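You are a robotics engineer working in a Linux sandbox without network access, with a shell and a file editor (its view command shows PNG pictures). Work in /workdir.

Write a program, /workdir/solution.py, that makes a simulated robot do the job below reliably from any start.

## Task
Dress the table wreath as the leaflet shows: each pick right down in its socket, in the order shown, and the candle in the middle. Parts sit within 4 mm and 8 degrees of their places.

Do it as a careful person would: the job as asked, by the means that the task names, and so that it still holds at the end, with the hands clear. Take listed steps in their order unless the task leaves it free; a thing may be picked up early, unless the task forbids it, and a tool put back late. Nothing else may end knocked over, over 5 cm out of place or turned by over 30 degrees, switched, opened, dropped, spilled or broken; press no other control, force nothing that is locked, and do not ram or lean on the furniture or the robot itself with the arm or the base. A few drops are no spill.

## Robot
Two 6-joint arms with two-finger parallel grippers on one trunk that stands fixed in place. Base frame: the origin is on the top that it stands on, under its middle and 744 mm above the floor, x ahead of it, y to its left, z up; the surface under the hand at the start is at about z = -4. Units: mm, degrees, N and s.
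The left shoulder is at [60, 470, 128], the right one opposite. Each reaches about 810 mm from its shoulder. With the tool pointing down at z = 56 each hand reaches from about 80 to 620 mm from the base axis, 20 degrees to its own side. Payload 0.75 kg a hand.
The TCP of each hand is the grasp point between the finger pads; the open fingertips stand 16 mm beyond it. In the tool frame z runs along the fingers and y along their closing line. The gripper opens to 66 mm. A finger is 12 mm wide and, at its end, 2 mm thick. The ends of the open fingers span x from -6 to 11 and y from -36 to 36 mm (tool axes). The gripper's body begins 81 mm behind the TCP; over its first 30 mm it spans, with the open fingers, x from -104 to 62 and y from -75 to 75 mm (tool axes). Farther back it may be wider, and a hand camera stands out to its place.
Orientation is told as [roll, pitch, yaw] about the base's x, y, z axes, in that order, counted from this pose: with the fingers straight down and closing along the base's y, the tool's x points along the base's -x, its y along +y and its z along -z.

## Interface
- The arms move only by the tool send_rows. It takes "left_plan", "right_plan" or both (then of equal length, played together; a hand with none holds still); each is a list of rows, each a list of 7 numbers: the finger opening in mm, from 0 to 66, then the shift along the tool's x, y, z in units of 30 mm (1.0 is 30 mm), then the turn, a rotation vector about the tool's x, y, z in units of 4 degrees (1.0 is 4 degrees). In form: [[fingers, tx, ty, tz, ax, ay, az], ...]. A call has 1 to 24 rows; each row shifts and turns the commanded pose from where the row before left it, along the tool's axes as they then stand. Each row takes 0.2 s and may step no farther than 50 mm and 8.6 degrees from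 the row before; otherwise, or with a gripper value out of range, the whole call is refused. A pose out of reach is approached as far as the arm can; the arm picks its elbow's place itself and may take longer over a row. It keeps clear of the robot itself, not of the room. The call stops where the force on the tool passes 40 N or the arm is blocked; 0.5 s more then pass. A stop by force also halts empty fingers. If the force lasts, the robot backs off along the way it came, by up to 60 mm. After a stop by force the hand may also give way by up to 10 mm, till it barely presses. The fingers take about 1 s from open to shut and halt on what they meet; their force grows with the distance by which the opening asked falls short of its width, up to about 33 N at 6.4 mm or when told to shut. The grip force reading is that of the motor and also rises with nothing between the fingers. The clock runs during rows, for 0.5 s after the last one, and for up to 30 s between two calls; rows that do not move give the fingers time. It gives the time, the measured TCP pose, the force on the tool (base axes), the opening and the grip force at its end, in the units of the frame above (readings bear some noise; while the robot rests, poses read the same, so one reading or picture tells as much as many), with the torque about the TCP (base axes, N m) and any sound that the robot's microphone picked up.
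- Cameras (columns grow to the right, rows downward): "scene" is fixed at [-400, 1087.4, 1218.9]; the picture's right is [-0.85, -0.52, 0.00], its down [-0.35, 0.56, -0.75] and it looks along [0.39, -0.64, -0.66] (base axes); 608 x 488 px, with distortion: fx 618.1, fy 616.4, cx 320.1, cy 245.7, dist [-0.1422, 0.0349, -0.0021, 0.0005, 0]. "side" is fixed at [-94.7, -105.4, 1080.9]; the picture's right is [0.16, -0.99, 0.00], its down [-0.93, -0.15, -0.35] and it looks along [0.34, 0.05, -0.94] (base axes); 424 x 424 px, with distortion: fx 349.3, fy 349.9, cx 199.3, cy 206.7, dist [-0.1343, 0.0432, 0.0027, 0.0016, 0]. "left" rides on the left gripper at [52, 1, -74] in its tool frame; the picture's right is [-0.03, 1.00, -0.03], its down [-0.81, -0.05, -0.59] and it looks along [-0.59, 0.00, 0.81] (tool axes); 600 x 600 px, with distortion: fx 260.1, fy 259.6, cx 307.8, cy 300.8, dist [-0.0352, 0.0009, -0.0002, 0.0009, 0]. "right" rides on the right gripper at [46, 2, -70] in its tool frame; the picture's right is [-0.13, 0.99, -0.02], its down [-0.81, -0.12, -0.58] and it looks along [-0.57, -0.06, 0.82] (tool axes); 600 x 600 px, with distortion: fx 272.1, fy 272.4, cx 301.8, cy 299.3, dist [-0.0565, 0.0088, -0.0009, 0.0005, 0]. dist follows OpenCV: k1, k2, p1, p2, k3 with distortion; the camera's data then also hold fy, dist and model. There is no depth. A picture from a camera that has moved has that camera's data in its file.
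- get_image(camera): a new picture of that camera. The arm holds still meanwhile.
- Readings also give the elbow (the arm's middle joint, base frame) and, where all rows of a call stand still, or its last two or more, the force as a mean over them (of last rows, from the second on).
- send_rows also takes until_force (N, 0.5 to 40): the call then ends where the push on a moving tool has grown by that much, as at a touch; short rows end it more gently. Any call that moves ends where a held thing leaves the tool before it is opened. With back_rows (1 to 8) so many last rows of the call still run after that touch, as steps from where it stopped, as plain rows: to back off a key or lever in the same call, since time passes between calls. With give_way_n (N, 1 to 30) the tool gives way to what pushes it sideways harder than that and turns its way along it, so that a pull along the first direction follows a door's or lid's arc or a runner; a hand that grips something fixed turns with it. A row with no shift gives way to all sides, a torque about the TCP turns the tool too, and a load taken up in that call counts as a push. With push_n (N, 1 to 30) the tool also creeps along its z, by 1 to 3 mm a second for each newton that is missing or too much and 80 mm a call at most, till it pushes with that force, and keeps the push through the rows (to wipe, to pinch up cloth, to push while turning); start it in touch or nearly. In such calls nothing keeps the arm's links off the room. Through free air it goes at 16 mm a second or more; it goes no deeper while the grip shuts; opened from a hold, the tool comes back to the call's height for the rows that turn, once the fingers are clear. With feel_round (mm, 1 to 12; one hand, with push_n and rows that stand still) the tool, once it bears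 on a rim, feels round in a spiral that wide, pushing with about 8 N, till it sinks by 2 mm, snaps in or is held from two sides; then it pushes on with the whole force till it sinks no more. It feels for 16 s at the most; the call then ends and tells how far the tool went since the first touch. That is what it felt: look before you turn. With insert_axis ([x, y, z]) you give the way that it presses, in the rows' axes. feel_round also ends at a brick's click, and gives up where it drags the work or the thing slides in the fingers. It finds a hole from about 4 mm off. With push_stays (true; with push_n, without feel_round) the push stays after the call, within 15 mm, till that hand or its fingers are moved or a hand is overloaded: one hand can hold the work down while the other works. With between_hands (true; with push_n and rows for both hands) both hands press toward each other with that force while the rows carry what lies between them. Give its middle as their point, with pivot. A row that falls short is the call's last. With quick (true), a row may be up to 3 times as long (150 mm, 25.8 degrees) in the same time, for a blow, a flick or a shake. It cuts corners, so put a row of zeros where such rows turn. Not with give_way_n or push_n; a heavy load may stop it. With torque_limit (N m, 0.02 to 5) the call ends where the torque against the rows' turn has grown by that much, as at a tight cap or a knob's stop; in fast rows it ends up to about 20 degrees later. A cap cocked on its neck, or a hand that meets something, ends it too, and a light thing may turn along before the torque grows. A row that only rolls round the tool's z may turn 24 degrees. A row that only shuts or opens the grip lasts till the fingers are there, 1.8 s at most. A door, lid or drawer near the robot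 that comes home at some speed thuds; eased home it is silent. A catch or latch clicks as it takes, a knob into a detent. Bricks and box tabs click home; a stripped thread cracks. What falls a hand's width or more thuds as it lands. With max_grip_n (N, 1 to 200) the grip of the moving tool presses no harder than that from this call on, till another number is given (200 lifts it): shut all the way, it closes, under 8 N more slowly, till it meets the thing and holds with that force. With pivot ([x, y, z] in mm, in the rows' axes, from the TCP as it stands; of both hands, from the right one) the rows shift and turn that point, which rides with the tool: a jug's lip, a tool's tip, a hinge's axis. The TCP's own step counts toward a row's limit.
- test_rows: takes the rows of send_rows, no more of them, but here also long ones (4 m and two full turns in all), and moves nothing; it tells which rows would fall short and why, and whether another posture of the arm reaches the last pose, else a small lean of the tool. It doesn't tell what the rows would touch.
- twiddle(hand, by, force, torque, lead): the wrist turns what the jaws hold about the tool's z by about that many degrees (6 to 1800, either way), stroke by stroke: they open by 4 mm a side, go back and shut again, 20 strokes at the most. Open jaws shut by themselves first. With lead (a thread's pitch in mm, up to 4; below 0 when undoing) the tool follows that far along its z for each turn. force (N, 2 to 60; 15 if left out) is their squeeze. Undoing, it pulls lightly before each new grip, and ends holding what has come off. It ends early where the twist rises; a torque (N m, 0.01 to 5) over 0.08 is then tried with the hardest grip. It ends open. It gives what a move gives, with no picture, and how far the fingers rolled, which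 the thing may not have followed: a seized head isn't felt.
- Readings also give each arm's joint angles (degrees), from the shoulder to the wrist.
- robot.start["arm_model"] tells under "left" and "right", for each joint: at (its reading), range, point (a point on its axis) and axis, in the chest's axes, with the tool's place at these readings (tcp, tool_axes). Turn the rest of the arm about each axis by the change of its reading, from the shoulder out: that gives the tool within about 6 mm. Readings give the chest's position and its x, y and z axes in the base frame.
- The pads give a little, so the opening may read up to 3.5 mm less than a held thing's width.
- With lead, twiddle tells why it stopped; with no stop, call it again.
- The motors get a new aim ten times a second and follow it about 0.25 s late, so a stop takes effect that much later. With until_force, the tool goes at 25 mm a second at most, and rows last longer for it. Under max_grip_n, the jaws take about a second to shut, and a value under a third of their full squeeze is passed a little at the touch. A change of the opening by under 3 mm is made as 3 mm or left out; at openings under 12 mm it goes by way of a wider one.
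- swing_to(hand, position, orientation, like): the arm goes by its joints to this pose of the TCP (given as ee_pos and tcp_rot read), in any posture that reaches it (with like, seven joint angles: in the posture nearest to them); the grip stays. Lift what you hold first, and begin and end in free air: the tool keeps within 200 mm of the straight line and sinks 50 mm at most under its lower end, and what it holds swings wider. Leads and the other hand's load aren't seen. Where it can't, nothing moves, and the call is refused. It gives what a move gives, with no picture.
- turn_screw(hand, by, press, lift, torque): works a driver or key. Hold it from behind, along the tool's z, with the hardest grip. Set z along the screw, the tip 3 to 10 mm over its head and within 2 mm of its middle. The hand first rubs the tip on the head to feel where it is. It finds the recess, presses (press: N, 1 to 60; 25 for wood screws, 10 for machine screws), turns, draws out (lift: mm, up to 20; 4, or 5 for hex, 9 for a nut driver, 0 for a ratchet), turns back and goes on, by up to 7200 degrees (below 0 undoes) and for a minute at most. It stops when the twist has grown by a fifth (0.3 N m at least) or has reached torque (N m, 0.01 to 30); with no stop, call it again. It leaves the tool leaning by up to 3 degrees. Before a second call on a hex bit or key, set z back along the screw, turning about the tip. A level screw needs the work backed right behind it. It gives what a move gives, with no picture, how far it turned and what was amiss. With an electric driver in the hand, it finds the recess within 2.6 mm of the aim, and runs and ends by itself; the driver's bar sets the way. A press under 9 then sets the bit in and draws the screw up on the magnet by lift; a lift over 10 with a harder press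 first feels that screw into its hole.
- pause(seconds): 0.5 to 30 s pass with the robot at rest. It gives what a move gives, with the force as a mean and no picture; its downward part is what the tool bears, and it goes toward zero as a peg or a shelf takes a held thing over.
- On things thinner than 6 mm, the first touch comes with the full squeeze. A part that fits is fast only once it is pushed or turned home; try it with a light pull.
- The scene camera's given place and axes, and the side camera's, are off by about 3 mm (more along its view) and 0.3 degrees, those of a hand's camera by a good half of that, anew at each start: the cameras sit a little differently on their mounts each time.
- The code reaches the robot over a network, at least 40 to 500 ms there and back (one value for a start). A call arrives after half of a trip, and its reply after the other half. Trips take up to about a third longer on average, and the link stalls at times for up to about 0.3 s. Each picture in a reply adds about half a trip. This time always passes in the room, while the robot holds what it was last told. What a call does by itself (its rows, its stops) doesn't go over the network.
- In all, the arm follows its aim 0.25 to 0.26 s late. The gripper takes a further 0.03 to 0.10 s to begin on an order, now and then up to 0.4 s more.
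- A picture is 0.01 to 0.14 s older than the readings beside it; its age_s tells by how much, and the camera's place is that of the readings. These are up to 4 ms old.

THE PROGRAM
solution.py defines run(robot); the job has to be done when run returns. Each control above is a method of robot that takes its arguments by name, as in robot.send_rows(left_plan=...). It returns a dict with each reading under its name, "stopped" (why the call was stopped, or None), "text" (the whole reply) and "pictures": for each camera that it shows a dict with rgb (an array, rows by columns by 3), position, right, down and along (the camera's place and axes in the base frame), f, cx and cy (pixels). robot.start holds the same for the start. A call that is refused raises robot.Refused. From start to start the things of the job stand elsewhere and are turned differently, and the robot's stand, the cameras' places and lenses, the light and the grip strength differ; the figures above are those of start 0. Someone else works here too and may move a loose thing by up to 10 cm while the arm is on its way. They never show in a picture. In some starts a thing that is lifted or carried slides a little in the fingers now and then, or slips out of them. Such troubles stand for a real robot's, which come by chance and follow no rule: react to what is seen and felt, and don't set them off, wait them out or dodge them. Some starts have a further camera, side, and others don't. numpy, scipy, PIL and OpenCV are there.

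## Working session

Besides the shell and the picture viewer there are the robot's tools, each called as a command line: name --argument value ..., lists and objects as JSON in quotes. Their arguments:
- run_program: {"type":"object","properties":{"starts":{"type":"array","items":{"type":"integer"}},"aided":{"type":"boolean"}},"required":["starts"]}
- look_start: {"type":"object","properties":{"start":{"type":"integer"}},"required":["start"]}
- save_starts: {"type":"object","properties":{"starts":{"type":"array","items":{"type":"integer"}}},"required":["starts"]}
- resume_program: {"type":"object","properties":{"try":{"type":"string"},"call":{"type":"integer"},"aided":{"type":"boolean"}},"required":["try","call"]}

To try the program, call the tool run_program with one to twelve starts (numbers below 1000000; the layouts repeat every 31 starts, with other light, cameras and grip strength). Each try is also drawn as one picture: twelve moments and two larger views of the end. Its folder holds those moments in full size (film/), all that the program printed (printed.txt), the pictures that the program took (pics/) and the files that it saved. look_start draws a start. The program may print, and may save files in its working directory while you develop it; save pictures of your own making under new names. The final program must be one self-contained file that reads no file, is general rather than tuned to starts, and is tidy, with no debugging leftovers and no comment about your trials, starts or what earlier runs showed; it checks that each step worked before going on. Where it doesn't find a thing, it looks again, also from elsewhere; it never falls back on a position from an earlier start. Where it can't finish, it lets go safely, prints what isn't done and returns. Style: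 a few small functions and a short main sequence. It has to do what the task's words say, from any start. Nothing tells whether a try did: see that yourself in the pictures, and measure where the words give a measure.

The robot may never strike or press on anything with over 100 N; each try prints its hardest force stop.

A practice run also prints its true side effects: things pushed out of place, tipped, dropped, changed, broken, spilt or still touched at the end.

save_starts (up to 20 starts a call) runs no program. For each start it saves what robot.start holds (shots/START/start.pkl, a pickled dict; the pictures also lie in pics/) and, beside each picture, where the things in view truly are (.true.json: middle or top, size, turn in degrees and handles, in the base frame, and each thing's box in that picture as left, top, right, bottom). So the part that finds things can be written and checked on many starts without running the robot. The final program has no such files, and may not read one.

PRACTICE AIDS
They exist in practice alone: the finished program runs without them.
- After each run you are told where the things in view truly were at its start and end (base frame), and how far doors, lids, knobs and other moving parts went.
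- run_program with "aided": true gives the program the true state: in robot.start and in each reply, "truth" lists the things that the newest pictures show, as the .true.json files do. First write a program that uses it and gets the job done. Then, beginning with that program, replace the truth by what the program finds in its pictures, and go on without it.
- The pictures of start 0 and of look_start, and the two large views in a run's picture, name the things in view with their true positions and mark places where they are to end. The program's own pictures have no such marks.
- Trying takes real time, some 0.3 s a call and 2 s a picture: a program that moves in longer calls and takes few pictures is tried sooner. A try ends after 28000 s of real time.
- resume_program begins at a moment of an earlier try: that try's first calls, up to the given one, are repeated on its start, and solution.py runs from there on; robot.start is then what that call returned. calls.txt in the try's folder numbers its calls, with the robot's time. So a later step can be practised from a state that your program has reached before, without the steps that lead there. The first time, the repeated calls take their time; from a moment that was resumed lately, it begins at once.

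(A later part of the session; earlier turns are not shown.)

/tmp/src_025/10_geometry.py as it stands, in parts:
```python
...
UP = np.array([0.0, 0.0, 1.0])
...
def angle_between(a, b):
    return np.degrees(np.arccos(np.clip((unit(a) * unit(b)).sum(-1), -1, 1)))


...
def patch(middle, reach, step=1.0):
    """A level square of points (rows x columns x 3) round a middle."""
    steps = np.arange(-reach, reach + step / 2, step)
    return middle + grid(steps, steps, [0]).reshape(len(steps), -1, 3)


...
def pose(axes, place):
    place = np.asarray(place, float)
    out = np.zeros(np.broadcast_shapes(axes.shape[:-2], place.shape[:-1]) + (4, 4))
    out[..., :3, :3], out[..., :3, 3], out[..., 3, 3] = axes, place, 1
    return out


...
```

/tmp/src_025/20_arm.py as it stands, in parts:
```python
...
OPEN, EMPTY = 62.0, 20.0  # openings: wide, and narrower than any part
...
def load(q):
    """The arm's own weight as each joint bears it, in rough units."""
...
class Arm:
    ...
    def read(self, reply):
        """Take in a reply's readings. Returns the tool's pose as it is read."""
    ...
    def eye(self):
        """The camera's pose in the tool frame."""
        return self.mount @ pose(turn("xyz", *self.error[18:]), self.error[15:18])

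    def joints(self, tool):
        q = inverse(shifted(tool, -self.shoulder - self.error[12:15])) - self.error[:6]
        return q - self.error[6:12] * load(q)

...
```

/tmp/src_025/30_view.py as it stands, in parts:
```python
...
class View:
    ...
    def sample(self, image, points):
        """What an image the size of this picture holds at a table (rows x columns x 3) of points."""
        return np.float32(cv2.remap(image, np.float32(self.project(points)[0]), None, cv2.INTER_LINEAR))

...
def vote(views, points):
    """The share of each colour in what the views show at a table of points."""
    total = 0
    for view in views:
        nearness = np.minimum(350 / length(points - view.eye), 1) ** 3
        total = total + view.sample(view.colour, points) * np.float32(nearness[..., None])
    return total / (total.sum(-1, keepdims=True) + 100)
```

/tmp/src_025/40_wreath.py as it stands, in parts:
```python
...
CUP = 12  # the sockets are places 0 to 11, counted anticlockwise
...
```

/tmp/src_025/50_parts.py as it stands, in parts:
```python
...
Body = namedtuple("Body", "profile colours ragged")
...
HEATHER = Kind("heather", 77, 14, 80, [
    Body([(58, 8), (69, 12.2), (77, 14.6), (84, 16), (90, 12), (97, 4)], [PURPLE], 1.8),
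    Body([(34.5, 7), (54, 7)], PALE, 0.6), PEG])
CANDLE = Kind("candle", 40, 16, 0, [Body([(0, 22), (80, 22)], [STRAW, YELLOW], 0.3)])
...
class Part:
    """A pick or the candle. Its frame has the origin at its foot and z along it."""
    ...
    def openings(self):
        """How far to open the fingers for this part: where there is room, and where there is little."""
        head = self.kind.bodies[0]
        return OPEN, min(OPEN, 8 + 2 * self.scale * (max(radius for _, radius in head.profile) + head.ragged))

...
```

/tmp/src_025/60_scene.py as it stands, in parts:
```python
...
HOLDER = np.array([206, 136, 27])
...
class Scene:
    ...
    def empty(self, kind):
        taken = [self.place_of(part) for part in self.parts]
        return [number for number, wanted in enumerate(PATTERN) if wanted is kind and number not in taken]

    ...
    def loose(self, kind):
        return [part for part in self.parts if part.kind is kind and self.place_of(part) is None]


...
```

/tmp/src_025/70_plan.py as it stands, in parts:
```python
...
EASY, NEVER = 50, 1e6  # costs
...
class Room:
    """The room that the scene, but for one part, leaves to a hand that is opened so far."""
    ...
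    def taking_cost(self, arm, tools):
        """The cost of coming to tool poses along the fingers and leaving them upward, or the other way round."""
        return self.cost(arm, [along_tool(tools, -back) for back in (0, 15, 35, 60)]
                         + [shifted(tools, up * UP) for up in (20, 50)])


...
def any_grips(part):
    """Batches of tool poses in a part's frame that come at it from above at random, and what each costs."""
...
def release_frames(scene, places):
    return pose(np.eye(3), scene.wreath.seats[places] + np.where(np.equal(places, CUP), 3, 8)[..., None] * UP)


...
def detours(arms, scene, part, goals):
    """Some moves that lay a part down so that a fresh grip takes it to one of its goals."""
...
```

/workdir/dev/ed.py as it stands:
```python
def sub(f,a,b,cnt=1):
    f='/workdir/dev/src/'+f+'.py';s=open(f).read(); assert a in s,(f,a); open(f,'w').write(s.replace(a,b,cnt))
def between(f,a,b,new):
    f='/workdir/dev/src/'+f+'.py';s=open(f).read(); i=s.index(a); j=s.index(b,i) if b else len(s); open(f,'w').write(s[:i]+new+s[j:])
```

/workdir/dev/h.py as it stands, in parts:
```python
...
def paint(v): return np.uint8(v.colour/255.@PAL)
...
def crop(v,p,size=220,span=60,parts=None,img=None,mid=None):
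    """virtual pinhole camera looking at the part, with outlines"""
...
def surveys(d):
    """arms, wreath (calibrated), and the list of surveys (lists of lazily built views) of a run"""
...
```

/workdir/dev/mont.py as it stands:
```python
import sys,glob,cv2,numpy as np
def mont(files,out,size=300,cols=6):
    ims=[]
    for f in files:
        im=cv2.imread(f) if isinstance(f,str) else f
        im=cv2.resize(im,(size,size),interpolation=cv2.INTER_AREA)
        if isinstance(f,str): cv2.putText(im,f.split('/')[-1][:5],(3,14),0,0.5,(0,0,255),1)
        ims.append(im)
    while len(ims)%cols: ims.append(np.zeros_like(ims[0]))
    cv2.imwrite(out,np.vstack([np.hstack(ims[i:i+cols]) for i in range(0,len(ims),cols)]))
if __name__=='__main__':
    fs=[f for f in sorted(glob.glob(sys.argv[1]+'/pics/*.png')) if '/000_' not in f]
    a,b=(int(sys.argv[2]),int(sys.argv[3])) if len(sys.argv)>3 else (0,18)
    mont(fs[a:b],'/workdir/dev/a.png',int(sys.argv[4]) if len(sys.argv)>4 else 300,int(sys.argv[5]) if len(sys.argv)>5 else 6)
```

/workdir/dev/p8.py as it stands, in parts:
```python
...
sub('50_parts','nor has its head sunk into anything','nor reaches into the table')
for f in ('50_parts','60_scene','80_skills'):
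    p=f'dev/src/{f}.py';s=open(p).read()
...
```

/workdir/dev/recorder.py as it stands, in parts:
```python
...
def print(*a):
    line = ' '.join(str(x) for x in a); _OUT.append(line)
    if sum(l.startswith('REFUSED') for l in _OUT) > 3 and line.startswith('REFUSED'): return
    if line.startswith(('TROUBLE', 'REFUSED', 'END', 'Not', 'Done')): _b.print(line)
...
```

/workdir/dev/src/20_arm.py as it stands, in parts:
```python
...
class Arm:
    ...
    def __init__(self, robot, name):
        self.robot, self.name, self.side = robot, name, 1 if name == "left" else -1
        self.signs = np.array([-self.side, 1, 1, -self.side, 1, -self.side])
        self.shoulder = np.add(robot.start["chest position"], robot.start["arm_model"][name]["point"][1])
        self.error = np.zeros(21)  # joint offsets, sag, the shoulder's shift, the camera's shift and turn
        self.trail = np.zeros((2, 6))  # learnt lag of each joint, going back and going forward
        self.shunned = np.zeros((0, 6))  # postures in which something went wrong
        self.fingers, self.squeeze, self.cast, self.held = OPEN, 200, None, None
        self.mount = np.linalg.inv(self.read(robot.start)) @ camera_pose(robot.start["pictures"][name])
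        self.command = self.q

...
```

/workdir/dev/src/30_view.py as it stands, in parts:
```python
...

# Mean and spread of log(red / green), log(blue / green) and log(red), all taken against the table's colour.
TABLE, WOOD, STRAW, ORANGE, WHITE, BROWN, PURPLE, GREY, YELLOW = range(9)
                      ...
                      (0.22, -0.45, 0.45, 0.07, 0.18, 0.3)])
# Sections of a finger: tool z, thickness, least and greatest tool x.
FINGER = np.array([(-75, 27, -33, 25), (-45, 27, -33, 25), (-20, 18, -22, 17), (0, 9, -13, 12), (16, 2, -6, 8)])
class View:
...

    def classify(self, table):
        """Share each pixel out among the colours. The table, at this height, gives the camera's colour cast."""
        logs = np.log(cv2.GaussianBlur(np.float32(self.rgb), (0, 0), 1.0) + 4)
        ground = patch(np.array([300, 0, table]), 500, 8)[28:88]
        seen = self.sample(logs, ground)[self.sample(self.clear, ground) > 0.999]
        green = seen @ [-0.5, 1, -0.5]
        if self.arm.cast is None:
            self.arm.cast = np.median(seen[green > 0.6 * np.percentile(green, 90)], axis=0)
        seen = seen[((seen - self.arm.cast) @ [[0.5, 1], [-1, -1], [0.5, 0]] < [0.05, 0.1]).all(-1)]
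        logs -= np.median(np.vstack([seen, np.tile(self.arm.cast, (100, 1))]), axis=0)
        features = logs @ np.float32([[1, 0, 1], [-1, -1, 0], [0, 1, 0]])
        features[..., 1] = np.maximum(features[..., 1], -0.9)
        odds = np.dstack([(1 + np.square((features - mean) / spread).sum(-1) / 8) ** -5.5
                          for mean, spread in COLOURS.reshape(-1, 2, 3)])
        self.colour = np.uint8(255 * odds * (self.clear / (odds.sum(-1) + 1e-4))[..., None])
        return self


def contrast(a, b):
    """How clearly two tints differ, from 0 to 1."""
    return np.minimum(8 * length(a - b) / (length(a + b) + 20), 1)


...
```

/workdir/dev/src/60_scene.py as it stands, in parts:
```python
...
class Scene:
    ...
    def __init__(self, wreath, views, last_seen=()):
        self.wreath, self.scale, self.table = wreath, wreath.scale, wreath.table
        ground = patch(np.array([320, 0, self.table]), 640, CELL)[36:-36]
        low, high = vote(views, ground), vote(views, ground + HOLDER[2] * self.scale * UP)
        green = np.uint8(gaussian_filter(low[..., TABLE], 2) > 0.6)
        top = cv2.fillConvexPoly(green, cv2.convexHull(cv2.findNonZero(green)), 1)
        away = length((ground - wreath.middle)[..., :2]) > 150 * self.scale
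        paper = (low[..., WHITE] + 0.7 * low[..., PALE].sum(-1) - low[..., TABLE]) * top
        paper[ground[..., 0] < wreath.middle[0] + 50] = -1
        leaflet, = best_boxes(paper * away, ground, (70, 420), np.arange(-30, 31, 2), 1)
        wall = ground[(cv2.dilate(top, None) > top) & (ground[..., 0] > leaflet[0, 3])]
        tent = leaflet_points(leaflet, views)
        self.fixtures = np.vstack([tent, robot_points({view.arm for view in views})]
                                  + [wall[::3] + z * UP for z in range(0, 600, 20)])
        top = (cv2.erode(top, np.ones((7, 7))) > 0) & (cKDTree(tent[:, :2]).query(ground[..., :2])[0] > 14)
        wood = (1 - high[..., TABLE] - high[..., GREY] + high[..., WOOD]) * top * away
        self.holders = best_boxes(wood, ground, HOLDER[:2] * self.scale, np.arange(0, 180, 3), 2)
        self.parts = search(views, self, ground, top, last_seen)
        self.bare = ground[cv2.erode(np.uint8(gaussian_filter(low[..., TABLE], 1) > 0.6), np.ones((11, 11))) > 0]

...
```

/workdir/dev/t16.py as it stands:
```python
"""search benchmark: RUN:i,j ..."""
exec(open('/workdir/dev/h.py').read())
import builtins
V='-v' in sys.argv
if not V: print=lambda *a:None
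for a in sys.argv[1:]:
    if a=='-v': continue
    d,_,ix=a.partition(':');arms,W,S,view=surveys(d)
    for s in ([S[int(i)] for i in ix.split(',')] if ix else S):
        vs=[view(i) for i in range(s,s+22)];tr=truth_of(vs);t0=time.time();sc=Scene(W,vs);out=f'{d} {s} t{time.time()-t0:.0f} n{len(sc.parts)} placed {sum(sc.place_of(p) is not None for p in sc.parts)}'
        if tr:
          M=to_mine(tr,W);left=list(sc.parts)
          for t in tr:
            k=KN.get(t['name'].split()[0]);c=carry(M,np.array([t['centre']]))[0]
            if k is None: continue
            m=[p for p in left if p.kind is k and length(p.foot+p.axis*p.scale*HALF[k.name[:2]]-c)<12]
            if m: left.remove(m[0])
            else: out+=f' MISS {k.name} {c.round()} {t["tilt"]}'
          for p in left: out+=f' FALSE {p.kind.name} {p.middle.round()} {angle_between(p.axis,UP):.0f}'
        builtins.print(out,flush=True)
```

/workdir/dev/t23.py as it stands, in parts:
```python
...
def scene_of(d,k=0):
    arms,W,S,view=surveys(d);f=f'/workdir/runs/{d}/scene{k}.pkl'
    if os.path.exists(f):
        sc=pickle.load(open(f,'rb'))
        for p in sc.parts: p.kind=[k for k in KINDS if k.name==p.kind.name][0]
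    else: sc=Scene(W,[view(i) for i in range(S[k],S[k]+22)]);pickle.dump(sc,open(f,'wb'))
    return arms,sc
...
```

```bash
cd /workdir && cat > /tmp/e.py <<'E'
exec(open('/workdir/dev/ed.py').read())
between('30_view','# Mean and spread','# Sections of a finger','''# Mean and spread of log(red / green), log(blue / green) and log(red). The table's colour is taken against its own
# median, and all others against white paper.
TABLE, WOOD, STRAW, ORANGE, WHITE, BROWN, PURPLE, GREY, YELLOW = range(9)
COLOURS = np.float32([(0.0, 0.02, -0.1, 0.05, 0.06, 0.35), (0.13, -0.12, -0.61, 0.06, 0.06, 0.22),
                      (0.12, -0.28, -0.28, 0.07, 0.06, 0.28), (0.48, -1.05, -0.23, 0.13, 0.18, 0.35),
                      (0.0, -0.01, -0.2, 0.03, 0.04, 0.3), (0.18, -0.09, -1.53, 0.09, 0.08, 0.27),
                      (0.52, 0.41, -1.13, 0.15, 0.11, 0.4), (-0.03, 0.08, -1.38, 0.05, 0.07, 0.4),
                      (0.1, -0.6, -0.13, 0.07, 0.18, 0.3)])
''')
between('30_view','    def classify','def contrast','''    def hues(self, table):
        """The picture's colours, in the terms of COLOURS, against those of the table, which is at this height."""
        logs = np.log(cv2.GaussianBlur(np.float32(self.rgb), (0, 0), 1.0) + 4)
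        ground = patch(np.array([300, 0, table]), 500, 8)[28:88]
        seen = self.sample(logs, ground)[self.sample(self.clear, ground) > 0.999]
        green = seen @ [-0.5, 1, -0.5]
        if self.arm.cast is None:
            self.arm.cast = np.median(seen[green > 0.6 * np.percentile(green, 90)], axis=0)
        seen = seen[((seen - self.arm.cast) @ [[0.5, 1], [-1, -1], [0.5, 0]] < [0.05, 0.1]).all(-1)]
        logs -= np.median(np.vstack([seen, np.tile(self.arm.cast, (100, 1))]), axis=0)
        return logs @ np.float32([[1, 0, 1], [-1, -1, 0], [0, 1, 0]])

    def classify(self, table):
        """Share each pixel out among the colours."""
        means = COLOURS[:, :3] + np.outer(np.arange(len(COLOURS)) != TABLE, self.arm.white)
        hues = self.hues(table)
        hues[..., 1] = np.maximum(hues[..., 1], means[ORANGE, 1])
        odds = np.dstack([(1 + np.square((hues - mean) / spread).sum(-1) / 8) ** -5.5
                          for mean, spread in zip(means, COLOURS[:, 3:])])
        self.colour = np.uint8(255 * odds * (self.clear / (odds.sum(-1) + 1e-4))[..., None])
        return self


def balance(views, table, paper):
    """Learn how white looks against the table from points on paper, and sort the views' colours by that."""
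    seen = np.vstack([view.sample(view.hues(table), paper)[view.sample(view.clear, paper) > 0.999] for view in views])
    for view in views:
        view.arm.white = np.median(seen[seen[:, 2] > np.median(seen[:, 2])], axis=0)
        view.classify(table)
    print("  white", views[0].arm.white)  #D


''')
sub('20_arm','''        self.fingers, self.squeeze, self.cast, self.held = OPEN, 200, None, None
''','''        self.fingers, self.squeeze, self.held = OPEN, 200, None
        self.cast, self.white = None, np.float32([0.12, 0.15, 0.58])  # the table's colour, and paper's against it
''')
sub('60_scene','''        low, high = vote(views, ground), vote(views, ground + HOLDER[2] * self.scale * UP)
''','''        low = vote(views, ground)
''')
sub('60_scene','''        wood = (1''','''        balance(views, self.table, tent[None, :len(tent) // 2])
        high = vote(views, ground + HOLDER[2] * self.scale * UP)
        wood = (1''')
E
python /tmp/e.py; python dev/t16.py -v 025_start209:0,1,12 025_start216:0 2>&1 | cut -c1-250
```

```text
  white [0.1  0.08 0.42]
  found pumpkin [([387.0, -329.0, 35.0], 4, 0.91), ([439.0, 190.0, 40.0], 4, 0.87), ([64.0, 286.0, 38.0], 4, 0.83)]
  found candle [([356.0, -2.0, 52.0], 20, 0.26), ([196.0, -388.0, 31.0], 0, 0.8)]
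  found gourd [([446.0, 266.0, 39.0], 1, 0.8), ([517.0, 259.0, 39.0], 1, 0.79), ([150.0, 135.0, 39.0], 0, 0.73)]
  found pine cone [([243.0, -311.0, 52.0], 3, 0.78), ([165.0, -243.0, 52.0], 7, 0.69), ([172.0, -318.0, 51.0], 6, 0.69)]
  found heather [([412.0, -223.0, 12.0], 79, 0.74), ([239.0, -233.0, 69.0], 4, 0.69), ([507.0, 182.0, 70.0], 1, 0.66)]
025_start209 0 t19 n13 placed 0
  white [0.1  0.08 0.4 ]
  found pumpkin [([345.0, -105.0, 55.0], 1, 0.87), ([267.0, 56.0, 55.0], 0, 0.85), ([447.0, 44.0, 55.0], 1, 0.83)]
  found candle [([352.0, -2.0, 51.0], 0, 0.64)]
  found gourd [([446.0, 266.0, 39.0], 0, 0.82), ([150.0, 135.0, 38.0], 0, 0.71), ([517.0, 259.0, 39.0], 2, 0.77)]
  found pine cone [([243.0, -311.0, 52.0], 4, 0.8), ([165.0, -243.0, 52.0], 7, 0.7), ([172.0, -318.0, 52.0], 7, 0.7)]
  found heather [([411.0, -223.0, 14.0], 75, 0.72), ([240.0, -233.0, 71.0], 4, 0.68), ([506.0, 182.0, 70.0], 3, 0.65)]
025_start209 55 t19 n13 placed 4
  white [0.1  0.08 0.4 ]
  found pumpkin [([345.0, -105.0, 55.0], 1, 0.82), ([267.0, 56.0, 55.0], 0, 0.82), ([447.0, 44.0, 55.0], 4, 0.8)]
  found candle [([352.0, -2.0, 50.0], 1, 0.66)]
  found gourd [([361.0, 101.0, 56.0], 1, 0.69), ([440.0, -61.0, 56.0], 0, 0.66), ([259.0, -49.0, 56.0], 1, 0.66)]
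  found pine cone [([250.0, 5.0, 67.0], 5, 0.64), ([399.0, -96.0, 65.0], 3, 0.61), ([413.0, 81.0, 68.0], 3, 0.41)]
  found heather [([295.0, -88.0, 85.0], 0, 0.61), ([306.0, 92.0, 85.0], 10, 0.66), ([456.0, -11.0, 85.0], 2, 0.72)]
025_start209 390 t30 n13 placed 13
  white [0.13 0.23 0.49]
  found pumpkin [([257.0, 207.0, 46.0], 2, 0.83), ([344.0, 265.0, 45.0], 2, 0.86), ([202.0, -496.0, 43.0], 10, 0.66)]
  found candle [([379.0, 376.0, 36.0], 0, 0.91)]
  found gourd [([84.0, -89.0, 42.0], 1, 0.82), ([277.0, -345.0, 47.0], 0, 0.86), ([346.0, -361.0, 47.0], 1, 0.84)]
  found pine cone [([86.0, -261.0, 17.0], 78, 0.84), ([188.0, 224.0, 57.0], 7, 0.73), ([275.0, 281.0, 57.0], 3, 0.77)]
  found heather [([299.0, -270.0, 76.0], 4, 0.69), ([366.0, -285.0, 76.0], 3, 0.72), ([404.0, 179.0, 19.0], 74, 0.7)]
025_start216 0 t18 n13 placed 0
```

```bash
cd /workdir && export OMP_NUM_THREADS=1 OPENBLAS_NUM_THREADS=1; A=$(ls runs/02[01]_*/log.pkl | cut -d/ -f2 | sed 's/$/:0,-1/'; echo 023_start192:0,-1 023_start196:0,-1); B=$(ls runs/02[35]_*/log.pkl | cut -d/ -f2 | grep -v -E '192|196' | sed 's/$/:0,-1/'); (python dev/t16.py -v $A > /tmp/a.txt 2>&1 &) ; timeout 570 python dev/t16.py -v $B > /tmp/b.txt 2>&1; cat > /tmp/pp.py <<'E'
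import sys
row=''
for l in open('/tmp/a.txt').readlines()+open('/tmp/b.txt').readlines():
    if 'found' in l:
        L=sorted([x[2] for x in eval(l[l.index('['):])],reverse=True);n=1 if 'candle' in l else 3
        row+=' %s %.2f%s'%(l.split()[1][:3],L[n-1] if len(L)>=n else 0,'(%.2f)'%L[n] if len(L)>n else '      ')
    elif l[0]=='0': print(l.strip().ljust(38),row);row=''
E
python /tmp/pp.py
```

```text
020_start101 0 t30 n13 placed 0         pum 0.72       can 0.87(0.26) gou 0.60       pin 0.51       hea 0.64      
020_start101 141 t36 n13 placed 13      pum 0.74       can 0.49(0.27) gou 0.71       pin 0.54       hea 0.60      
020_start105 0 t20 n13 placed 0         pum 0.85       can 0.73       gou 0.78       pin 0.59       hea 0.61      
020_start105 123 t29 n13 placed 12      pum 0.77       can 0.70       gou 0.70       pin 0.49(0.33) hea 0.60      
020_start113 0 t21 n13 placed 0         pum 0.84       can 0.89       gou 0.65       pin 0.66       hea 0.62      
020_start113 119 t20 n13 placed 13      pum 0.76       can 0.67       gou 0.66       pin 0.58       hea 0.59      
020_start120 0 t29 n13 placed 0         pum 0.87       can 0.87       gou 0.77       pin 0.50(0.41) hea 0.65      
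020_start120 133 t29 n13 placed 13      pum 0.77       can 0.64       gou 0.61       pin 0.45       hea 0.61      
020_start133 0 t19 n13 placed 0         pum 0.66       can 0.90       gou 0.70       pin 0.76       hea 0.68      
020_start133 179 t20 n13 placed 13      pum 0.76       can 0.67       gou 0.72       pin 0.71       hea 0.65      
020_start142 0 t19 n13 placed 0         pum 0.80       can 0.88       gou 0.78       pin 0.64       hea 0.60      
020_start142 126 t18 n13 placed 13      pum 0.77       can 0.67       gou 0.60       pin 0.57       hea 0.63      
020_start149 0 t18 n13 placed 0         pum 0.89       can 0.91(0.27) gou 0.80       pin 0.63       hea 0.62      
020_start149 125 t18 n13 placed 13      pum 0.79       can 0.63       gou 0.63       pin 0.65       hea 0.62      
020_start157 0 t34 n13 placed 0         pum 0.78       can 0.82(0.26) gou 0.55       pin 0.44       hea 0.62      
020_start157 140 t24 n13 placed 13      pum 0.80       can 0.65       gou 0.76       pin 0.44       hea 0.62      
021_start168 0 t18 n13 placed 0         pum 0.88       can 0.92       gou 0.85       pin 0.63       hea 0.70      
021_start168 186 t25 n13 placed 13      pum 0.84       can 0.67       gou 0.78       pin 0.53       hea 0.67      
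021_start172 0 t17 n13 placed 0         pum 0.81       can 0.92       gou 0.73       pin 0.66       hea 0.65      
021_start172 168 t15 n13 placed 13      pum 0.72       can 0.67       gou 0.69       pin 0.70       hea 0.60      
021_start177 0 t15 n13 placed 0         pum 0.84       can 0.91       gou 0.74       pin 0.62       hea 0.64      
021_start177 120 t14 n13 placed 13      pum 0.76       can 0.62       gou 0.61       pin 0.63       hea 0.61      
023_start197 0 t26 n13 placed 0         pum 0.79       can 0.93       gou 0.55(0.26) pin 0.60       hea 0.66      
023_start197 141 t29 n13 placed 13      pum 0.74       can 0.66       gou 0.69       pin 0.53       hea 0.61      
023_start200 0 t19 n13 placed 0         pum 0.83       can 0.84       gou 0.70       pin 0.57       hea 0.66      
023_start200 156 t20 n13 placed 13      pum 0.76       can 0.64       gou 0.57       pin 0.60       hea 0.59      
023_start202 0 t20 n13 placed 0         pum 0.76       can 0.86       gou 0.84       pin 0.63       hea 0.70      
023_start202 168 t20 n13 placed 13      pum 0.79       can 0.68       gou 0.67       pin 0.65       hea 0.65      
023_start205 0 t29 n13 placed 0         pum 0.80       can 0.83       gou 0.85       pin 0.49(0.29) hea 0.58      
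023_start205 227 t20 n13 placed 13      pum 0.79       can 0.65       gou 0.68       pin 0.59       hea 0.60      
023_start210 0 t20 n13 placed 0         pum 0.70       can 0.81       gou 0.58       pin 0.68       hea 0.63      
023_start210 343 t20 n13 placed 13      pum 0.78       can 0.69       gou 0.67       pin 0.63       hea 0.63      
025_start207 0 t20 n13 placed 0         pum 0.87       can 0.87       gou 0.74       pin 0.65       hea 0.63      
025_start207 123 t29 n13 placed 13      pum 0.75       can 0.74       gou 0.71       pin 0.50       hea 0.64      
025_start209 0 t18 n13 placed 0         pum 0.83       can 0.80       gou 0.73       pin 0.69       hea 0.66      
025_start209 588 t27 n13 placed 13      pum 0.80       can 0.66       gou 0.62       pin 0.49       hea 0.63      
025_start212 0 t19 n13 placed 0         pum 0.85       can 0.94       gou 0.84       pin 0.63       hea 0.64      
025_start212 129 t18 n13 placed 13      pum 0.78       can 0.73       gou 0.71       pin 0.72       hea 0.60      
025_start214 0 t17 n13 placed 0         pum 0.82       can 0.84       gou 0.83       pin 0.59       hea 0.66      
025_start214 146 t26 n13 placed 13      pum 0.76       can 0.73       gou 0.67       pin 0.53       hea 0.69      
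025_start215 0 t17 n13 placed 0         pum 0.75       can 0.91       gou 0.81       pin 0.66       hea 0.64      
025_start215 137 t16 n13 placed 13      pum 0.71       can 0.69       gou 0.69       pin 0.75       hea 0.61      
025_start216 0 t16 n13 placed 0         pum 0.66       can 0.91       gou 0.82       pin 0.73       hea 0.69      
025_start216 136 t15 n13 placed 13      pum 0.80       can 0.67       gou 0.80       pin 0.63       hea 0.65      
025_start236 0 t21 n13 placed 0         pum 0.80       can 0.85       gou 0.85       pin 0.54(0.32) hea 0.58      
025_start236 229 t15 n13 placed 13      pum 0.80       can 0.76       gou 0.73       pin 0.56       hea 0.64      
```

```bash
cd /workdir && grep -B6 "020_start105 123" /tmp/a.txt | cut -c1-250; sleep 60; python /tmp/pp.py | grep -E "192|196|241"; for s in 241 236 207 212 214 215 216; do echo == $s; grep -E "TROUBLE|MOVE.*None|Done|Not done" runs/025_start$s/out.txt | cut -c1-150; grep -c RETRY runs/025_start$s/out.txt; done
```

```text
  white [0.15 0.13 0.68]
  found pumpkin [([292.0, 13.0, 69.0], 2, 0.79), ([384.0, -172.0, 69.0], 2, 0.85), ([499.0, -1.0, 69.0], 5, 0.77)]
  found candle [([392.0, -54.0, 63.0], 0, 0.7)]
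  found gourd [([283.0, -105.0, 70.0], 3, 0.74), ([489.0, -120.0, 70.0], 3, 0.7), ([400.0, 66.0, 69.0], 1, 0.7)]
  found pine cone [([272.0, -44.0, 82.0], 2, 0.63), ([447.0, -159.0, 73.0], 17, 0.56), ([458.0, 44.0, 76.0], 16, 0.49), ([427.0, -161.0, 107.0], 8, 0.28), ([473.0, 6.0, 32.0], 139, 0.33)]
  found heather [([326.0, -149.0, 103.0], 2, 0.6), ([340.0, 59.0, 103.0], 4, 0.67), ([512.0, -60.0, 103.0], 1, 0.64)]
020_start105 123 t29 n13 placed 12
023_start192 0 t16 n13 placed 0         pum 0.84       can 0.84       gou 0.75       pin 0.71       hea 0.65      
023_start192 167 t15 n13 placed 13      pum 0.76       can 0.69       gou 0.71       pin 0.60       hea 0.60      
023_start196 0 t23 n13 placed 0         pum 0.82       can 0.93       gou 0.59       pin 0.50(0.31) hea 0.68      
023_start196 126 t15 n13 placed 13      pum 0.77       can 0.66       gou 0.78       pin 0.58       hea 0.65      
== 241
MOVE pumpkin left -> None lean 55 cost 69 call 165
TROUBLE 678 the heather sits badly in the hand
Done: the wreath is dressed.
1
== 236
MOVE candle left -> None lean 49 cost 54 call 268
TROUBLE 348 the gourd is not where it was
MOVE heather left -> None lean 45 cost 78 call 763
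TROUBLE 835 there is no way to take a heather to its place
TROUBLE 909 there is no way to take a heather to its place
TROUBLE 979 there is no way to take a heather to its place
MOVE heather right -> None lean 97 cost 88 call 1049
Done: the wreath is dressed.
4
== 207
MOVE pine cone left -> None lean 101 cost 57 call 491
Done: the wreath is dressed.
2
== 212
MOVE heather left -> None lean 84 cost 65 call 639
Done: the wreath is dressed.
4
== 214
MOVE heather right -> None lean 79 cost 64 call 796
Done: the wreath is dressed.
9
== 215
MOVE heather left -> None lean 79 cost 63 call 675
Done: the wreath is dressed.
6
== 216
MOVE pumpkin right -> None lean 54 cost 61 call 231
Done: the wreath is dressed.
5
```

```bash
cd /workdir && grep -v "step \[" runs/025_start236/out.txt | sed -n '/call 763/,$p' | grep -v -E "found (pum|can|gou|pin)" | cut -c1-200; echo; grep -v "step \[" runs/025_start241/out.txt | grep -B12 -A16 "TROUBLE 678" | cut -c1-200; cat dev/why.py dev/p.py dev/t23.py
```

```text
MOVE heather left -> None lean 45 cost 78 call 763
    close [ 0.8  0.4 -0.3] [-0.1 -1.   0.2] 0.69 
    at [0.4 0.2 0.4] 0.72
    gripped 33.383083185708976
    left [-0.6  0.4  0.4] [0.9 0.5 0.1] 0.41 
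  costs [[999.0, 999.0], [4.4, 4.8]]
MOVE heather left -> 3 lean 39 cost 4 call 793
    close [-3.9  1.4 -1. ] [0.7 0.6 0.2] 0.74 
    at [ 1.  -0.1  0.4] 0.74
    gripped 33.383083185708976
      held [ 0.5 -0.2  0.2] [45.6  0.6 61. ] moved [0.6 0.9 0.6] 0.71  pic148
      follow [3] [0.2 0.2 0. ] 0.0 [0.]
      held [0.8 0.4 0. ] [45.8  0.2 60.8] moved [ 0.2 -0.3 -0.1] 0.48  pic149
      held [ 0.5 -0.4  0.3] [45.2  0.5 61.4] moved [-0.4 -0.1  0.4] 0.53  pic150
    left [ 1.2  0.4 -0.3] [ 0. -0.  1.] 0.64 
  costs [[999.0]]
TROUBLE 835 there is no way to take a heather to its place
Trouble: there is no way to take a heather to its place.
  found heather [([572.0, -223.0, 16.0], 82, 0.65), ([210.0, 51.0, 93.0], 3, 0.67), ([403.0, 36.0, 94.0], 3, 0.64)]
  costs [[999.0]]
TROUBLE 909 there is no way to take a heather to its place
Trouble: there is no way to take a heather to its place.
  found heather [([210.0, 52.0, 93.0], 3, 0.67), ([572.0, -223.0, 15.0], 86, 0.65), ([403.0, 36.0, 93.0], 3, 0.66)]
  costs [[999.0]]
TROUBLE 979 there is no way to take a heather to its place
Trouble: there is no way to take a heather to its place.
  found heather [([210.0, 52.0, 93.0], 3, 0.67), ([403.0, 35.0, 94.0], 4, 0.68), ([572.0, -223.0, 17.0], 80, 0.64)]
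  costs [[999.0]]
MOVE heather right -> None lean 97 cost 88 call 1049
    close [-0.1 -1.1  3.2] [ 0.8 -0.6  0.2] 0.64 
    at [-1.6 -0.  -1. ] 0.72
    gripped 36.02930319433225
    left [1.7 4.2 0.9] [ 0.7 -0.7  0.3] 0.69 
  costs [[5.4]]
MOVE heather right -> 11 lean 39 cost 5 call 1076
    close [0.9 1.4 1.1] [ 0.7 -0.7  0.3] 0.71 
    at [0.3 0.4 0.6] 0.72
    gripped 33.383083185708976
      held [-0.1  0.5  0.2] [47.2 -0.4 59.2] moved [-0.1  0.1  0.9] 0.69  pic225
      follow [11] [0.4 0.5 0. ] 0.0 [0.]
      held [-0.3  0.7  0. ] [48.9 -0.  57.5] moved [ 1.7  0.4 -1.8] 0.52  pic226
      held [0.5 0.6 0.3] [50.7  0.1 56.9] moved [ 3.5  0.4 -2.3] 0.45  pic227
    left [-1.4 -0.5 -1.4] [-0. -0.  1.] 0.63 
  found heather [([403.0, 36.0, 93.0], 4, 0.71), ([209.0, 51.0, 93.0], 4, 0.66), ([291.0, -119.0, 94.0], 4, 0.66)]
Done: the wreath is dressed.
wall 1448 cpu 183

      RETRY 2.5 view [0.13, -0.48, -0.87] pic108
      held [6.  0.2 0.1] [42.5  1.3 71. ] moved [ 2.1 -0.1 -0.9] 0.69  pic109
      follow [3] [ 0.1 -0.3  0. ] 0.0 [0.]
      held [ 5.9 -0.2 -0.3] [42.7  1.2 70.4] moved [ 0.2 -0.1 -0.6] 0.52  pic110
      held [ 5.7  0.1 -0.2] [41.7  1.2 70.9] moved [-0.8 -0.1 -0. ] 0.49  pic111
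    left [ 2.4  1.  -0.1] [0. 0. 1.] 0.62 
  costs [[2.4]]
MOVE heather right -> 7 lean 33 cost 2 call 657
    close [0.3 0.4 1.2] [0.  0.1 1. ] 0.65 
    at [-0.2 -0.1  0.2] 0.61
    gripped 34.29726658338347
      held [2.3 0.3 2. ] [40.4  0.6 72. ] moved [-4.5  0.9  5. ] 0.67  pic116
TROUBLE 678 the heather sits badly in the hand
Trouble: the heather sits badly in the hand.
    left [ 1.3  0.1 -0. ] [-0.5 -0.8  0.3] 0.65 
  found pumpkin [([370.0, 6.0, 65.0], 0, 0.85), ([208.0, 119.0, 64.0], 1, 0.85), ([386.0, 202.0, 65.0], 2, 0.86)]
  found candle [([321.0, 111.0, 59.0], 0, 0.78)]
  found gourd [([255.0, 17.0, 65.0], 3, 0.68), ([273.0, 213.0, 66.0], 1, 0.74), ([435.0, 100.0, 66.0], 1, 0.66)]
  found pine cone [([415.0, 44.0, 77.0], 2, 0.73), ([331.0, 221.0, 76.0], 5, 0.72), ([217.0, 61.0, 77.0], 2, 0.73)]
  found heather [([313.0, -2.0, 97.0], 7, 0.61), ([428.0, 158.0, 98.0], 3, 0.7), ([464.0, -436.0, 25.0], 74, 0.56)]
  costs [[2.9]]
MOVE heather right -> 7 lean 39 cost 3 call 765
    close [ 4.5  2.6 -5.4] [-0.5 -0.8  0.2] 0.7 
    at [ 0.7 -0.1  0.1] 0.76
    gripped 35.35999878737563
      held [ 2.2  0.7 -0.2] [49.2 -0.6 64.2] moved [ 1.8 -0.5  0.3] 0.69  pic143
      follow [7] [-1.4 -0.   0. ] 0.0 [0.]
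      held [ 2.4  0.3 -0.3] [49.6 -0.2 63.9] moved [ 0.4  0.3 -0.3] 0.59  pic144
      held [ 2.1  0.6 -0.3] [49.6 -0.4 63.6] moved [ 0.5  0.2 -0.6] 0.56  pic145
exec(open('/workdir/dev/h.py').read())
import re
L=pickle.load(open(f'/workdir/runs/{sys.argv[1]}/log.pkl','rb'))
for a in sys.argv[2:]:
  for k in range(int(a)-3,int(a)):
    n,kw,o=L[k]
    side=kw.get('hand') or kw.get('camera') or [k for k in kw if 'plan' in k][0][:-5]
    print(k,n,side,np.round(kw['like'],1) if 'like' in kw else '',o if isinstance(o,str) else (o.get(side+'_joint angles'),o.get(side+'_ee_pos'),o['stopped'],[l for l in o['text'].split('\n') if not re.match(r'(t:|left|right|chest|taken)',l)]))
"""dev/p.py RUN:i,j ... raw pictures"""
exec(open('/workdir/dev/h.py').read())
ims=[];opt={a.split('=')[0]:int(a.split('=')[1]) for a in sys.argv[1:] if '=' in a}
for a in sys.argv[1:]:
    if '=' in a: continue
    d,ix=a.split(':');fs=[f for f in sorted(glob.glob(f'/workdir/runs/{d}/pics/*.png'),key=lambda f:int(os.path.basename(f).split('_')[0])) if '/000_' not in f]
    for i in ix.split(','):
        im=cv2.imread(fs[int(i)]);cv2.putText(im,f'{d} {i}',(3,590),0,0.8,(0,0,255),2);ims.append(im)
mont(ims,'/workdir/dev/a.png',opt.get('size',450),opt.get('cols',3))
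"""offline planning on first surveys of runs"""
exec(open('/workdir/dev/h.py').read())
import builtins;print=lambda *a:None
def scene_of(d,k=0):
    arms,W,S,view=surveys(d);f=f'/workdir/runs/{d}/scene{k}.pkl'
    if os.path.exists(f):
        sc=pickle.load(open(f,'rb'))
        for p in sc.parts: p.kind=[k for k in KINDS if k.name==p.kind.name][0]
    else: sc=Scene(W,[view(i) for i in range(S[k],S[k]+22)]);pickle.dump(sc,open(f,'wb'))
    return arms,sc
if __name__=='__main__' and sys.argv[0].endswith('t23.py'):
  for d in sys.argv[1:]:
    arms,sc=scene_of(d);s=d;t0=time.time();fails=0
    while sc.missing() and fails<4:
        kind=sc.missing()[0]
        try: m=plan(arms,sc,kind)
        except Trouble as e: s+=' | FAIL';fails+=1;continue
        b=berth(m.arm.joints(m.part.frame@m.grip))
        s+=f' | {kind.name[:2]} {m.arm.name[0]}{m.place} l{angle_between(m.grip[:3,2],-UP):.0f} c{m.cost:.0f}{"N" if m.opening<OPEN else ""}'+(f' B{b:.0f}' if b<20 else '')
        sc.parts.remove(m.part);sc.parts.append(m.part.at(m.rests[0] if m.place is None else pose(np.eye(3),sc.wreath.seats[m.place])))
    builtins.print(s,'t%.0f'%(time.time()-t0),flush=True)
```

```bash
cd /workdir && rm -f runs/*/scene*.pkl; cat > dev/t32.py <<'E'
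exec(open('/workdir/dev/t23.py').read())
P=builtins.print
for a in sys.argv[1:]:
    d,k=a.split(':');arms,sc=scene_of(d,int(k))
    part=max(sc.loose(HEATHER),key=lambda p:p.middle[0]);P(a,part.middle,part.axis,sc.empty(HEATHER))
    for opening in part.openings():
        room=Room(sc,opening,but=part);styles,fuss=any_grips(part)
        c=room.taking_cost(arms[1],part.frame@styles)+fuss
        ok=c<NEVER;P(opening,ok.sum(),c.size,np.sort(c[ok])[:8])
        for g,cc in sorted(zip(styles[ok],c[ok]),key=lambda x:x[1])[:4]:
            T=part.frame@g;P('   z',T[:3,2],'y',T[:3,1],'skew',round(abs(90-angle_between(g[:3,1],UP))),'lean in part',round(angle_between(g[:3,2],-UP)),round(cc),arms[1].joints(T))
    goals=release_frames(sc,sc.empty(HEATHER))
    for n in range(3):
        t0=time.time();m=detours(arms,sc,part,goals);P('  detours',[round(x.cost) for x in m],round(time.time()-t0))
E
python dev/t32.py 025_start236:2 025_start236:3 023_start205:0; python dev/p.py 025_start236:217,218,219
```

```text
025_start236:2 [ 569.77 -223.59   19.74] [ 0.77 -0.6   0.21] [11]
62.0 2 3600 [33.94 41.16]
   z [ 0.57 -0.02 -0.82] y [-0.06  1.   -0.07] skew 41 lean in part 106 34 [ 33.14  32.77  89.54 -36.95  33.39  51.49]
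   z [ 0.44 -0.07 -0.9 ] y [ 0.18 -0.97  0.17] skew 49 lean in part 101 41 [  32.49   36.07   79.95  -24.74   46.14 -149.78]
42.97819385861651 1 3600 [36.09]
   z [ 0.48 -0.07 -0.87] y [ 0.06 -0.99  0.12] skew 42 lean in part 103 36 [  32.93   35.26   82.58  -28.43   42.8  -138.73]
  detours [94, 94, 94, 100, 102, 101, 99, 98, 100, 94] 3
  detours [104, 98, 104, 113, 99, 105, 99, 106, 97, 111] 2
  detours [101, 98, 101, 96, 109, 104, 102, 100, 106, 104] 2
025_start236:3 [ 566.19 -226.58   22.14] [ 0.86 -0.44 -0.28] [11]
62.0 26 3600 [16.89 17.78 17.85 18.11 18.56 18.85 19.   19.8 ]
   z [ 0.46  0.17 -0.87] y [0.02 0.98 0.2 ] skew 28 lean in part 124 17 [27.33 30.79 90.25 -7.04 29.92 32.18]
   z [ 0.54 -0.06 -0.84] y [-0.18  0.97 -0.18] skew 32 lean in part 136 18 [ 33.27  33.26  87.62 -34.51  37.45  39.64]
   z [ 0.31 -0.03 -0.95] y [ 0.05 -1.    0.05] skew 28 lean in part 123 18 [  29.93   37.52   74.76  -13.58   53.08 -150.73]
   z [ 0.51 -0.08 -0.86] y [ 0.01  1.   -0.08] skew 24 lean in part 135 18 [ 33.23  34.19  85.25 -31.93  40.61  49.06]
42.97819385861651 16 3600 [17.23 17.46 17.65 17.67 17.68 18.97 20.   20.26]
   z [ 0.54  0.09 -0.84] y [-0.05 -0.99 -0.14] skew 25 lean in part 131 17 [  30.04   30.55   92.45  -24.17   27.42 -129.97]
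   z [ 0.49  0.16 -0.86] y [0.01 0.98 0.19] skew 28 lean in part 126 17 [ 27.85  30.6   91.39 -10.55  27.9   35.02]
   z [ 0.5  -0.03 -0.86] y [-0.11  0.99 -0.1 ] skew 30 lean in part 133 18 [ 32.29  33.19  86.52 -28.69  38.2   39.74]
   z [ 0.57  0.16 -0.81] y [-0.2  -0.93 -0.32] skew 19 lean in part 130 18 [  28.92   29.28   95.98  -22.17   20.76 -119.5 ]
  detours [91, 86, 86, 81, 80, 80, 82, 79, 82, 81] 3
  detours [86, 84, 82, 81, 84, 75, 90, 76, 76, 79] 4
  detours [75, 88, 86, 74, 81, 86, 81, 87, 76, 82] 4
023_start205:0 [ 569.76 -224.62   20.08] [ 0.75 -0.62  0.22] [3, 7, 11]
62.0 0 3600 []
43.01438290924055 0 3600 []
  detours [] 1
  detours [89, 94, 88, 90, 88, 89, 88, 94, 88, 95] 3
  detours [] 1
```

View /workdir/dev/a.png

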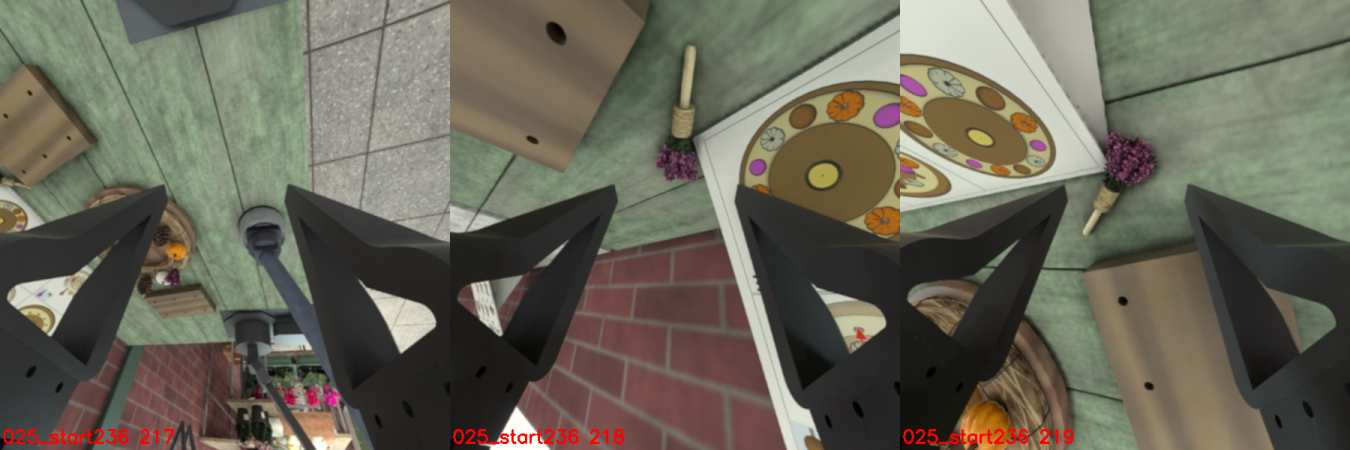

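```bash
cd /workdir && cat runs/0{1[4-9],2[0-9]}_*/out.txt | grep TROUBLE | cut -d' ' -f3- | cut -c1-70 | sort | uniq -c | sort -rn; ls runs/0{1[4-9],2[0-9]}_*/out.txt | wc -l; grep -l -E "candle (has left|is not|was missed|sits|does)" runs/*/out.txt; grep -E "TROUBLE.*(left the|leaves|held)" runs/0{1[7-9],2[0-9]}_*/out.txt | cut -c1-160
```

```text
     29 the wreath is not where it was
     19 the arm fell short
     17 there is no way to take a heather to its place
     13 the gourd is not where it was
     13 no loose gourd is seen
      8 a move was refused (it found no way there; nothing moved)
      6 the pine cone did not stay where it was put
      5 the pine cone sits badly in the hand
      5 the heather sits badly in the hand
      5 the heather is no longer there
      5 the heather did not stay where it was put
      5 no loose candle is seen
      4 the pumpkin is not where it was
      2 the heather has left the hand
      1 the pumpkin sits badly in the hand
      1 the pumpkin did not stay where it was put
      1 the pine cone is not where it was
      1 the heather was missed
      1 the heather is not where it was
      1 the heather is not seen in the hand
      1 the heather is not right down in its place
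      1 the gourd is not seen in the hand
      1 the gourd is not right down in its place
      1 the candle is not where it was
      1 stopped in row 9 (left hand): the held thing left the tool; the comman
      1 stopped in row 6 (right hand): the held thing left the tool; the comma
      1 stopped in row 12 (left hand): the held thing left the tool; the comma
      1 stopped (left hand): the held thing left the tool; the commanded pose 
      1 no loose pumpkin is seen
      1 no loose pine cone is seen
46
runs/010_start2/out.txt
runs/018_start12/out.txt
runs/018_start3/out.txt:TROUBLE 915 stopped in row 9 (left hand): the held thing left the tool; the commanded pose is now the measured one
runs/018_start3/out.txt:TROUBLE 916 the heather has left the hand
runs/020_start101/out.txt:TROUBLE 635 stopped in row 12 (left hand): the held thing left the tool; the commanded pose is now the measured one
runs/020_start101/out.txt:TROUBLE 637 the heather has left the hand
runs/021_start168/out.txt:TROUBLE 793 stopped in row 6 (right hand): the held thing left the tool; the commanded pose is now the measured one
runs/023_start210/out.txt:TROUBLE 1433 stopped (left hand): the held thing left the tool; the commanded pose is now the measured one
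```

```bash
cd /workdir && cat dev/recorder.py; grep -v "step \[" runs/018_start12/out.txt | grep -i -E "candle" | head -20 | cut -c1-200; grep -n -A14 "MOVE candle" runs/025_start212/out.txt | grep -v step; sed -n '1,3p;250,262p' runs/025_start212/calls.txt | cut -c1-200
```

```text
import pickle as _pickle, time as _time, traceback as _tb, sys as _sys, builtins as _b
np.set_printoptions(precision=1, suppress=True, linewidth=190)
GL, TR, DUMPS, _OUT, _M = [], [], [], [], []
_HALF={'pu':33,'go':34.5,'pi':41.5,'he':47.5,'ca':40}
def print(*a):
    line = ' '.join(str(x) for x in a); _OUT.append(line)
    if sum(l.startswith('REFUSED') for l in _OUT) > 3 and line.startswith('REFUSED'): return
    if line.startswith(('TROUBLE', 'REFUSED', 'END', 'Not', 'Done')): _b.print(line)
def check(part, scene):
    tr = REC.truth
    if not tr: return ''
    if not _M:
        T = [t for t in REC.start['truth'] if 'wreath' in t['name']][0]; W = scene.wreath
        R = turn('z', (W.phase - T['yaw'] + 15) % 30 - 15); _M.append(pose(R, W.middle - R @ np.r_[T['centre'][:2], T['foot_top_z'][1]]))
    mid = part.foot + part.axis * part.scale * _HALF[part.kind.name[:2]]
    c = [(carry(_M[0], np.array([t['centre']]))[0] - mid, t['tilt']) for t in tr if part.kind.name in t['name']]
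    if not c: return 'truth: none'
    d, t = min(c, key=lambda x: length(x[0]))
    return f'truth {d} tilt {t} mine {angle_between(part.axis, UP):.0f}'
def dump(view, part, mouth=None):
    DUMPS.append((REC.pics - 1, KINDS.index(part.kind), part.scale, part.frame, mouth, view.arm.error)); _OUT[-1] += f' pic{REC.pics - 1}'
class _Recorder:
    def __init__(s, robot):
        s._r = robot; s.start = robot.start; s.Refused = robot.Refused; s.log = [('start', {}, s._strip(robot.start))]; s.pics = 0; s.truth = robot.start.get('truth')
    def _strip(s, o):
        o = dict(o); o['pictures'] = {c: {k: v for k, v in p.items() if k != 'rgb'} for c, p in o.get('pictures', {}).items()}; return o
    def __getattr__(s, name):
        def call(**kw):
            try: o = getattr(s._r, name)(**kw)
            except s.Refused as e:
                s.log.append((name, kw, str(e))); raise
            if name == 'get_image': s.pics += 1; s.truth = o.get('truth')
            s.log.append((name, kw, s._strip(o))); return o
        return call
_run = run
def run(robot):
    global REC
    REC = _Recorder(robot); t0 = _time.time()
    try: _run(REC)
    finally:
        _pickle.dump(REC.log, open('log.pkl', 'wb')); _pickle.dump((GL, DUMPS), open('dbg.pkl', 'wb'))
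        open('out.txt', 'w').write('\n'.join(_OUT) + f'\nwall {_time.time()-t0:.0f} cpu {_time.process_time():.0f}\n')
  found candle [([364.0, -448.0, 50.0], 8, 0.55)]
MOVE candle right -> 12 lean 33 cost 1 call 220
TROUBLE 227 the candle is not where it was
Trouble: the candle is not where it was.
  found candle [([296.0, -454.0, 41.0], 3, 0.83), ([296.0, -451.0, 70.0], 2, 0.55)]
MOVE candle right -> 12 lean 33 cost 1 call 305
  found candle [([391.0, -52.0, 63.0], 1, 0.66)]
  found candle [([391.0, -53.0, 63.0], 1, 0.7)]
  found candle [([390.0, -53.0, 63.0], 3, 0.59)]
  found candle [([390.0, -53.0, 63.0], 3, 0.62)]
  found candle [([392.0, -53.0, 63.0], 1, 0.66)]
  found candle [([391.0, -53.0, 63.0], 3, 0.62)]
  found candle [([390.0, -53.0, 63.0], 4, 0.61)]
  found candle [([390.0, -53.0, 63.0], 3, 0.62)]
  found candle [([392.0, -53.0, 63.0], 0, 0.71)]
  found candle [([391.0, -53.0, 63.0], 1, 0.7)]
116:MOVE candle right -> 12 lean 33 cost 2 call 225
117-    close [ 0.  -0.   0.6] [ 0. -0.  1.] 0.91 
122-    at [-0.4  0.2  0.3] 0.95
124-    gripped 43.14899107136085
125-      held [11.9  0.1 17. ] [32.7  0.2 49.3] moved [ 0.4  0.5 -0.6] 0.9  pic49
129-      follow [1 2 5 6] [-0.8  0.2  0. ] 0.12 [0.3 0.7 0.2 0. ]
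130-      held [12.   0.2 17.3] [32.8  0.3 49.6] moved [0.1 0.  0.3] 0.68  pic50
1 4.6 s send_rows
2 5.5 s swing_to
3 8.1 s send_rows
250 334.5 s swing_to
251 334.6 s get_image
252 335.6 s swing_to
253 336.4 s swing_to
254 337.2 s swing_to
255 338.1 s swing_to
256 338.9 s swing_to
257 339.7 s swing_to
258 340.5 s swing_to
259 341.3 s swing_to
260 342.7 s swing_to
261 343.5 s swing_to
262 344.3 s swing_to
```

```bash
cd /workdir && cat > dev/t33.py <<'E'
exec(open('/workdir/dev/h.py').read())
ims=[]
WICKED=CANDLE._replace(bodies=CANDLE.bodies+[Body([(80,1),(90,1)],[WHITE],0.3)])
for d in ('025_start212','025_start209','025_start216'):
    arms,W,S,view=surveys(d)
    GL,D=pickle.load(open(f'/workdir/runs/{d}/dbg.pkl','rb'))
    i=[x[0] for x in D if x[1]==1][-1]+1
    v=view(i);p=Part(WICKED,W.scale,pose(np.eye(3),W.seats[CUP]))
    ims+=[crop(v,p,400,30,mid=p.foot+80*W.scale*UP),crop(v,p,400,30,mid=p.foot+80*W.scale*UP,img=paint(v))]
mont(ims,'dev/a.png',400,4)
E
python dev/t33.py
```

```text
(no output)
```

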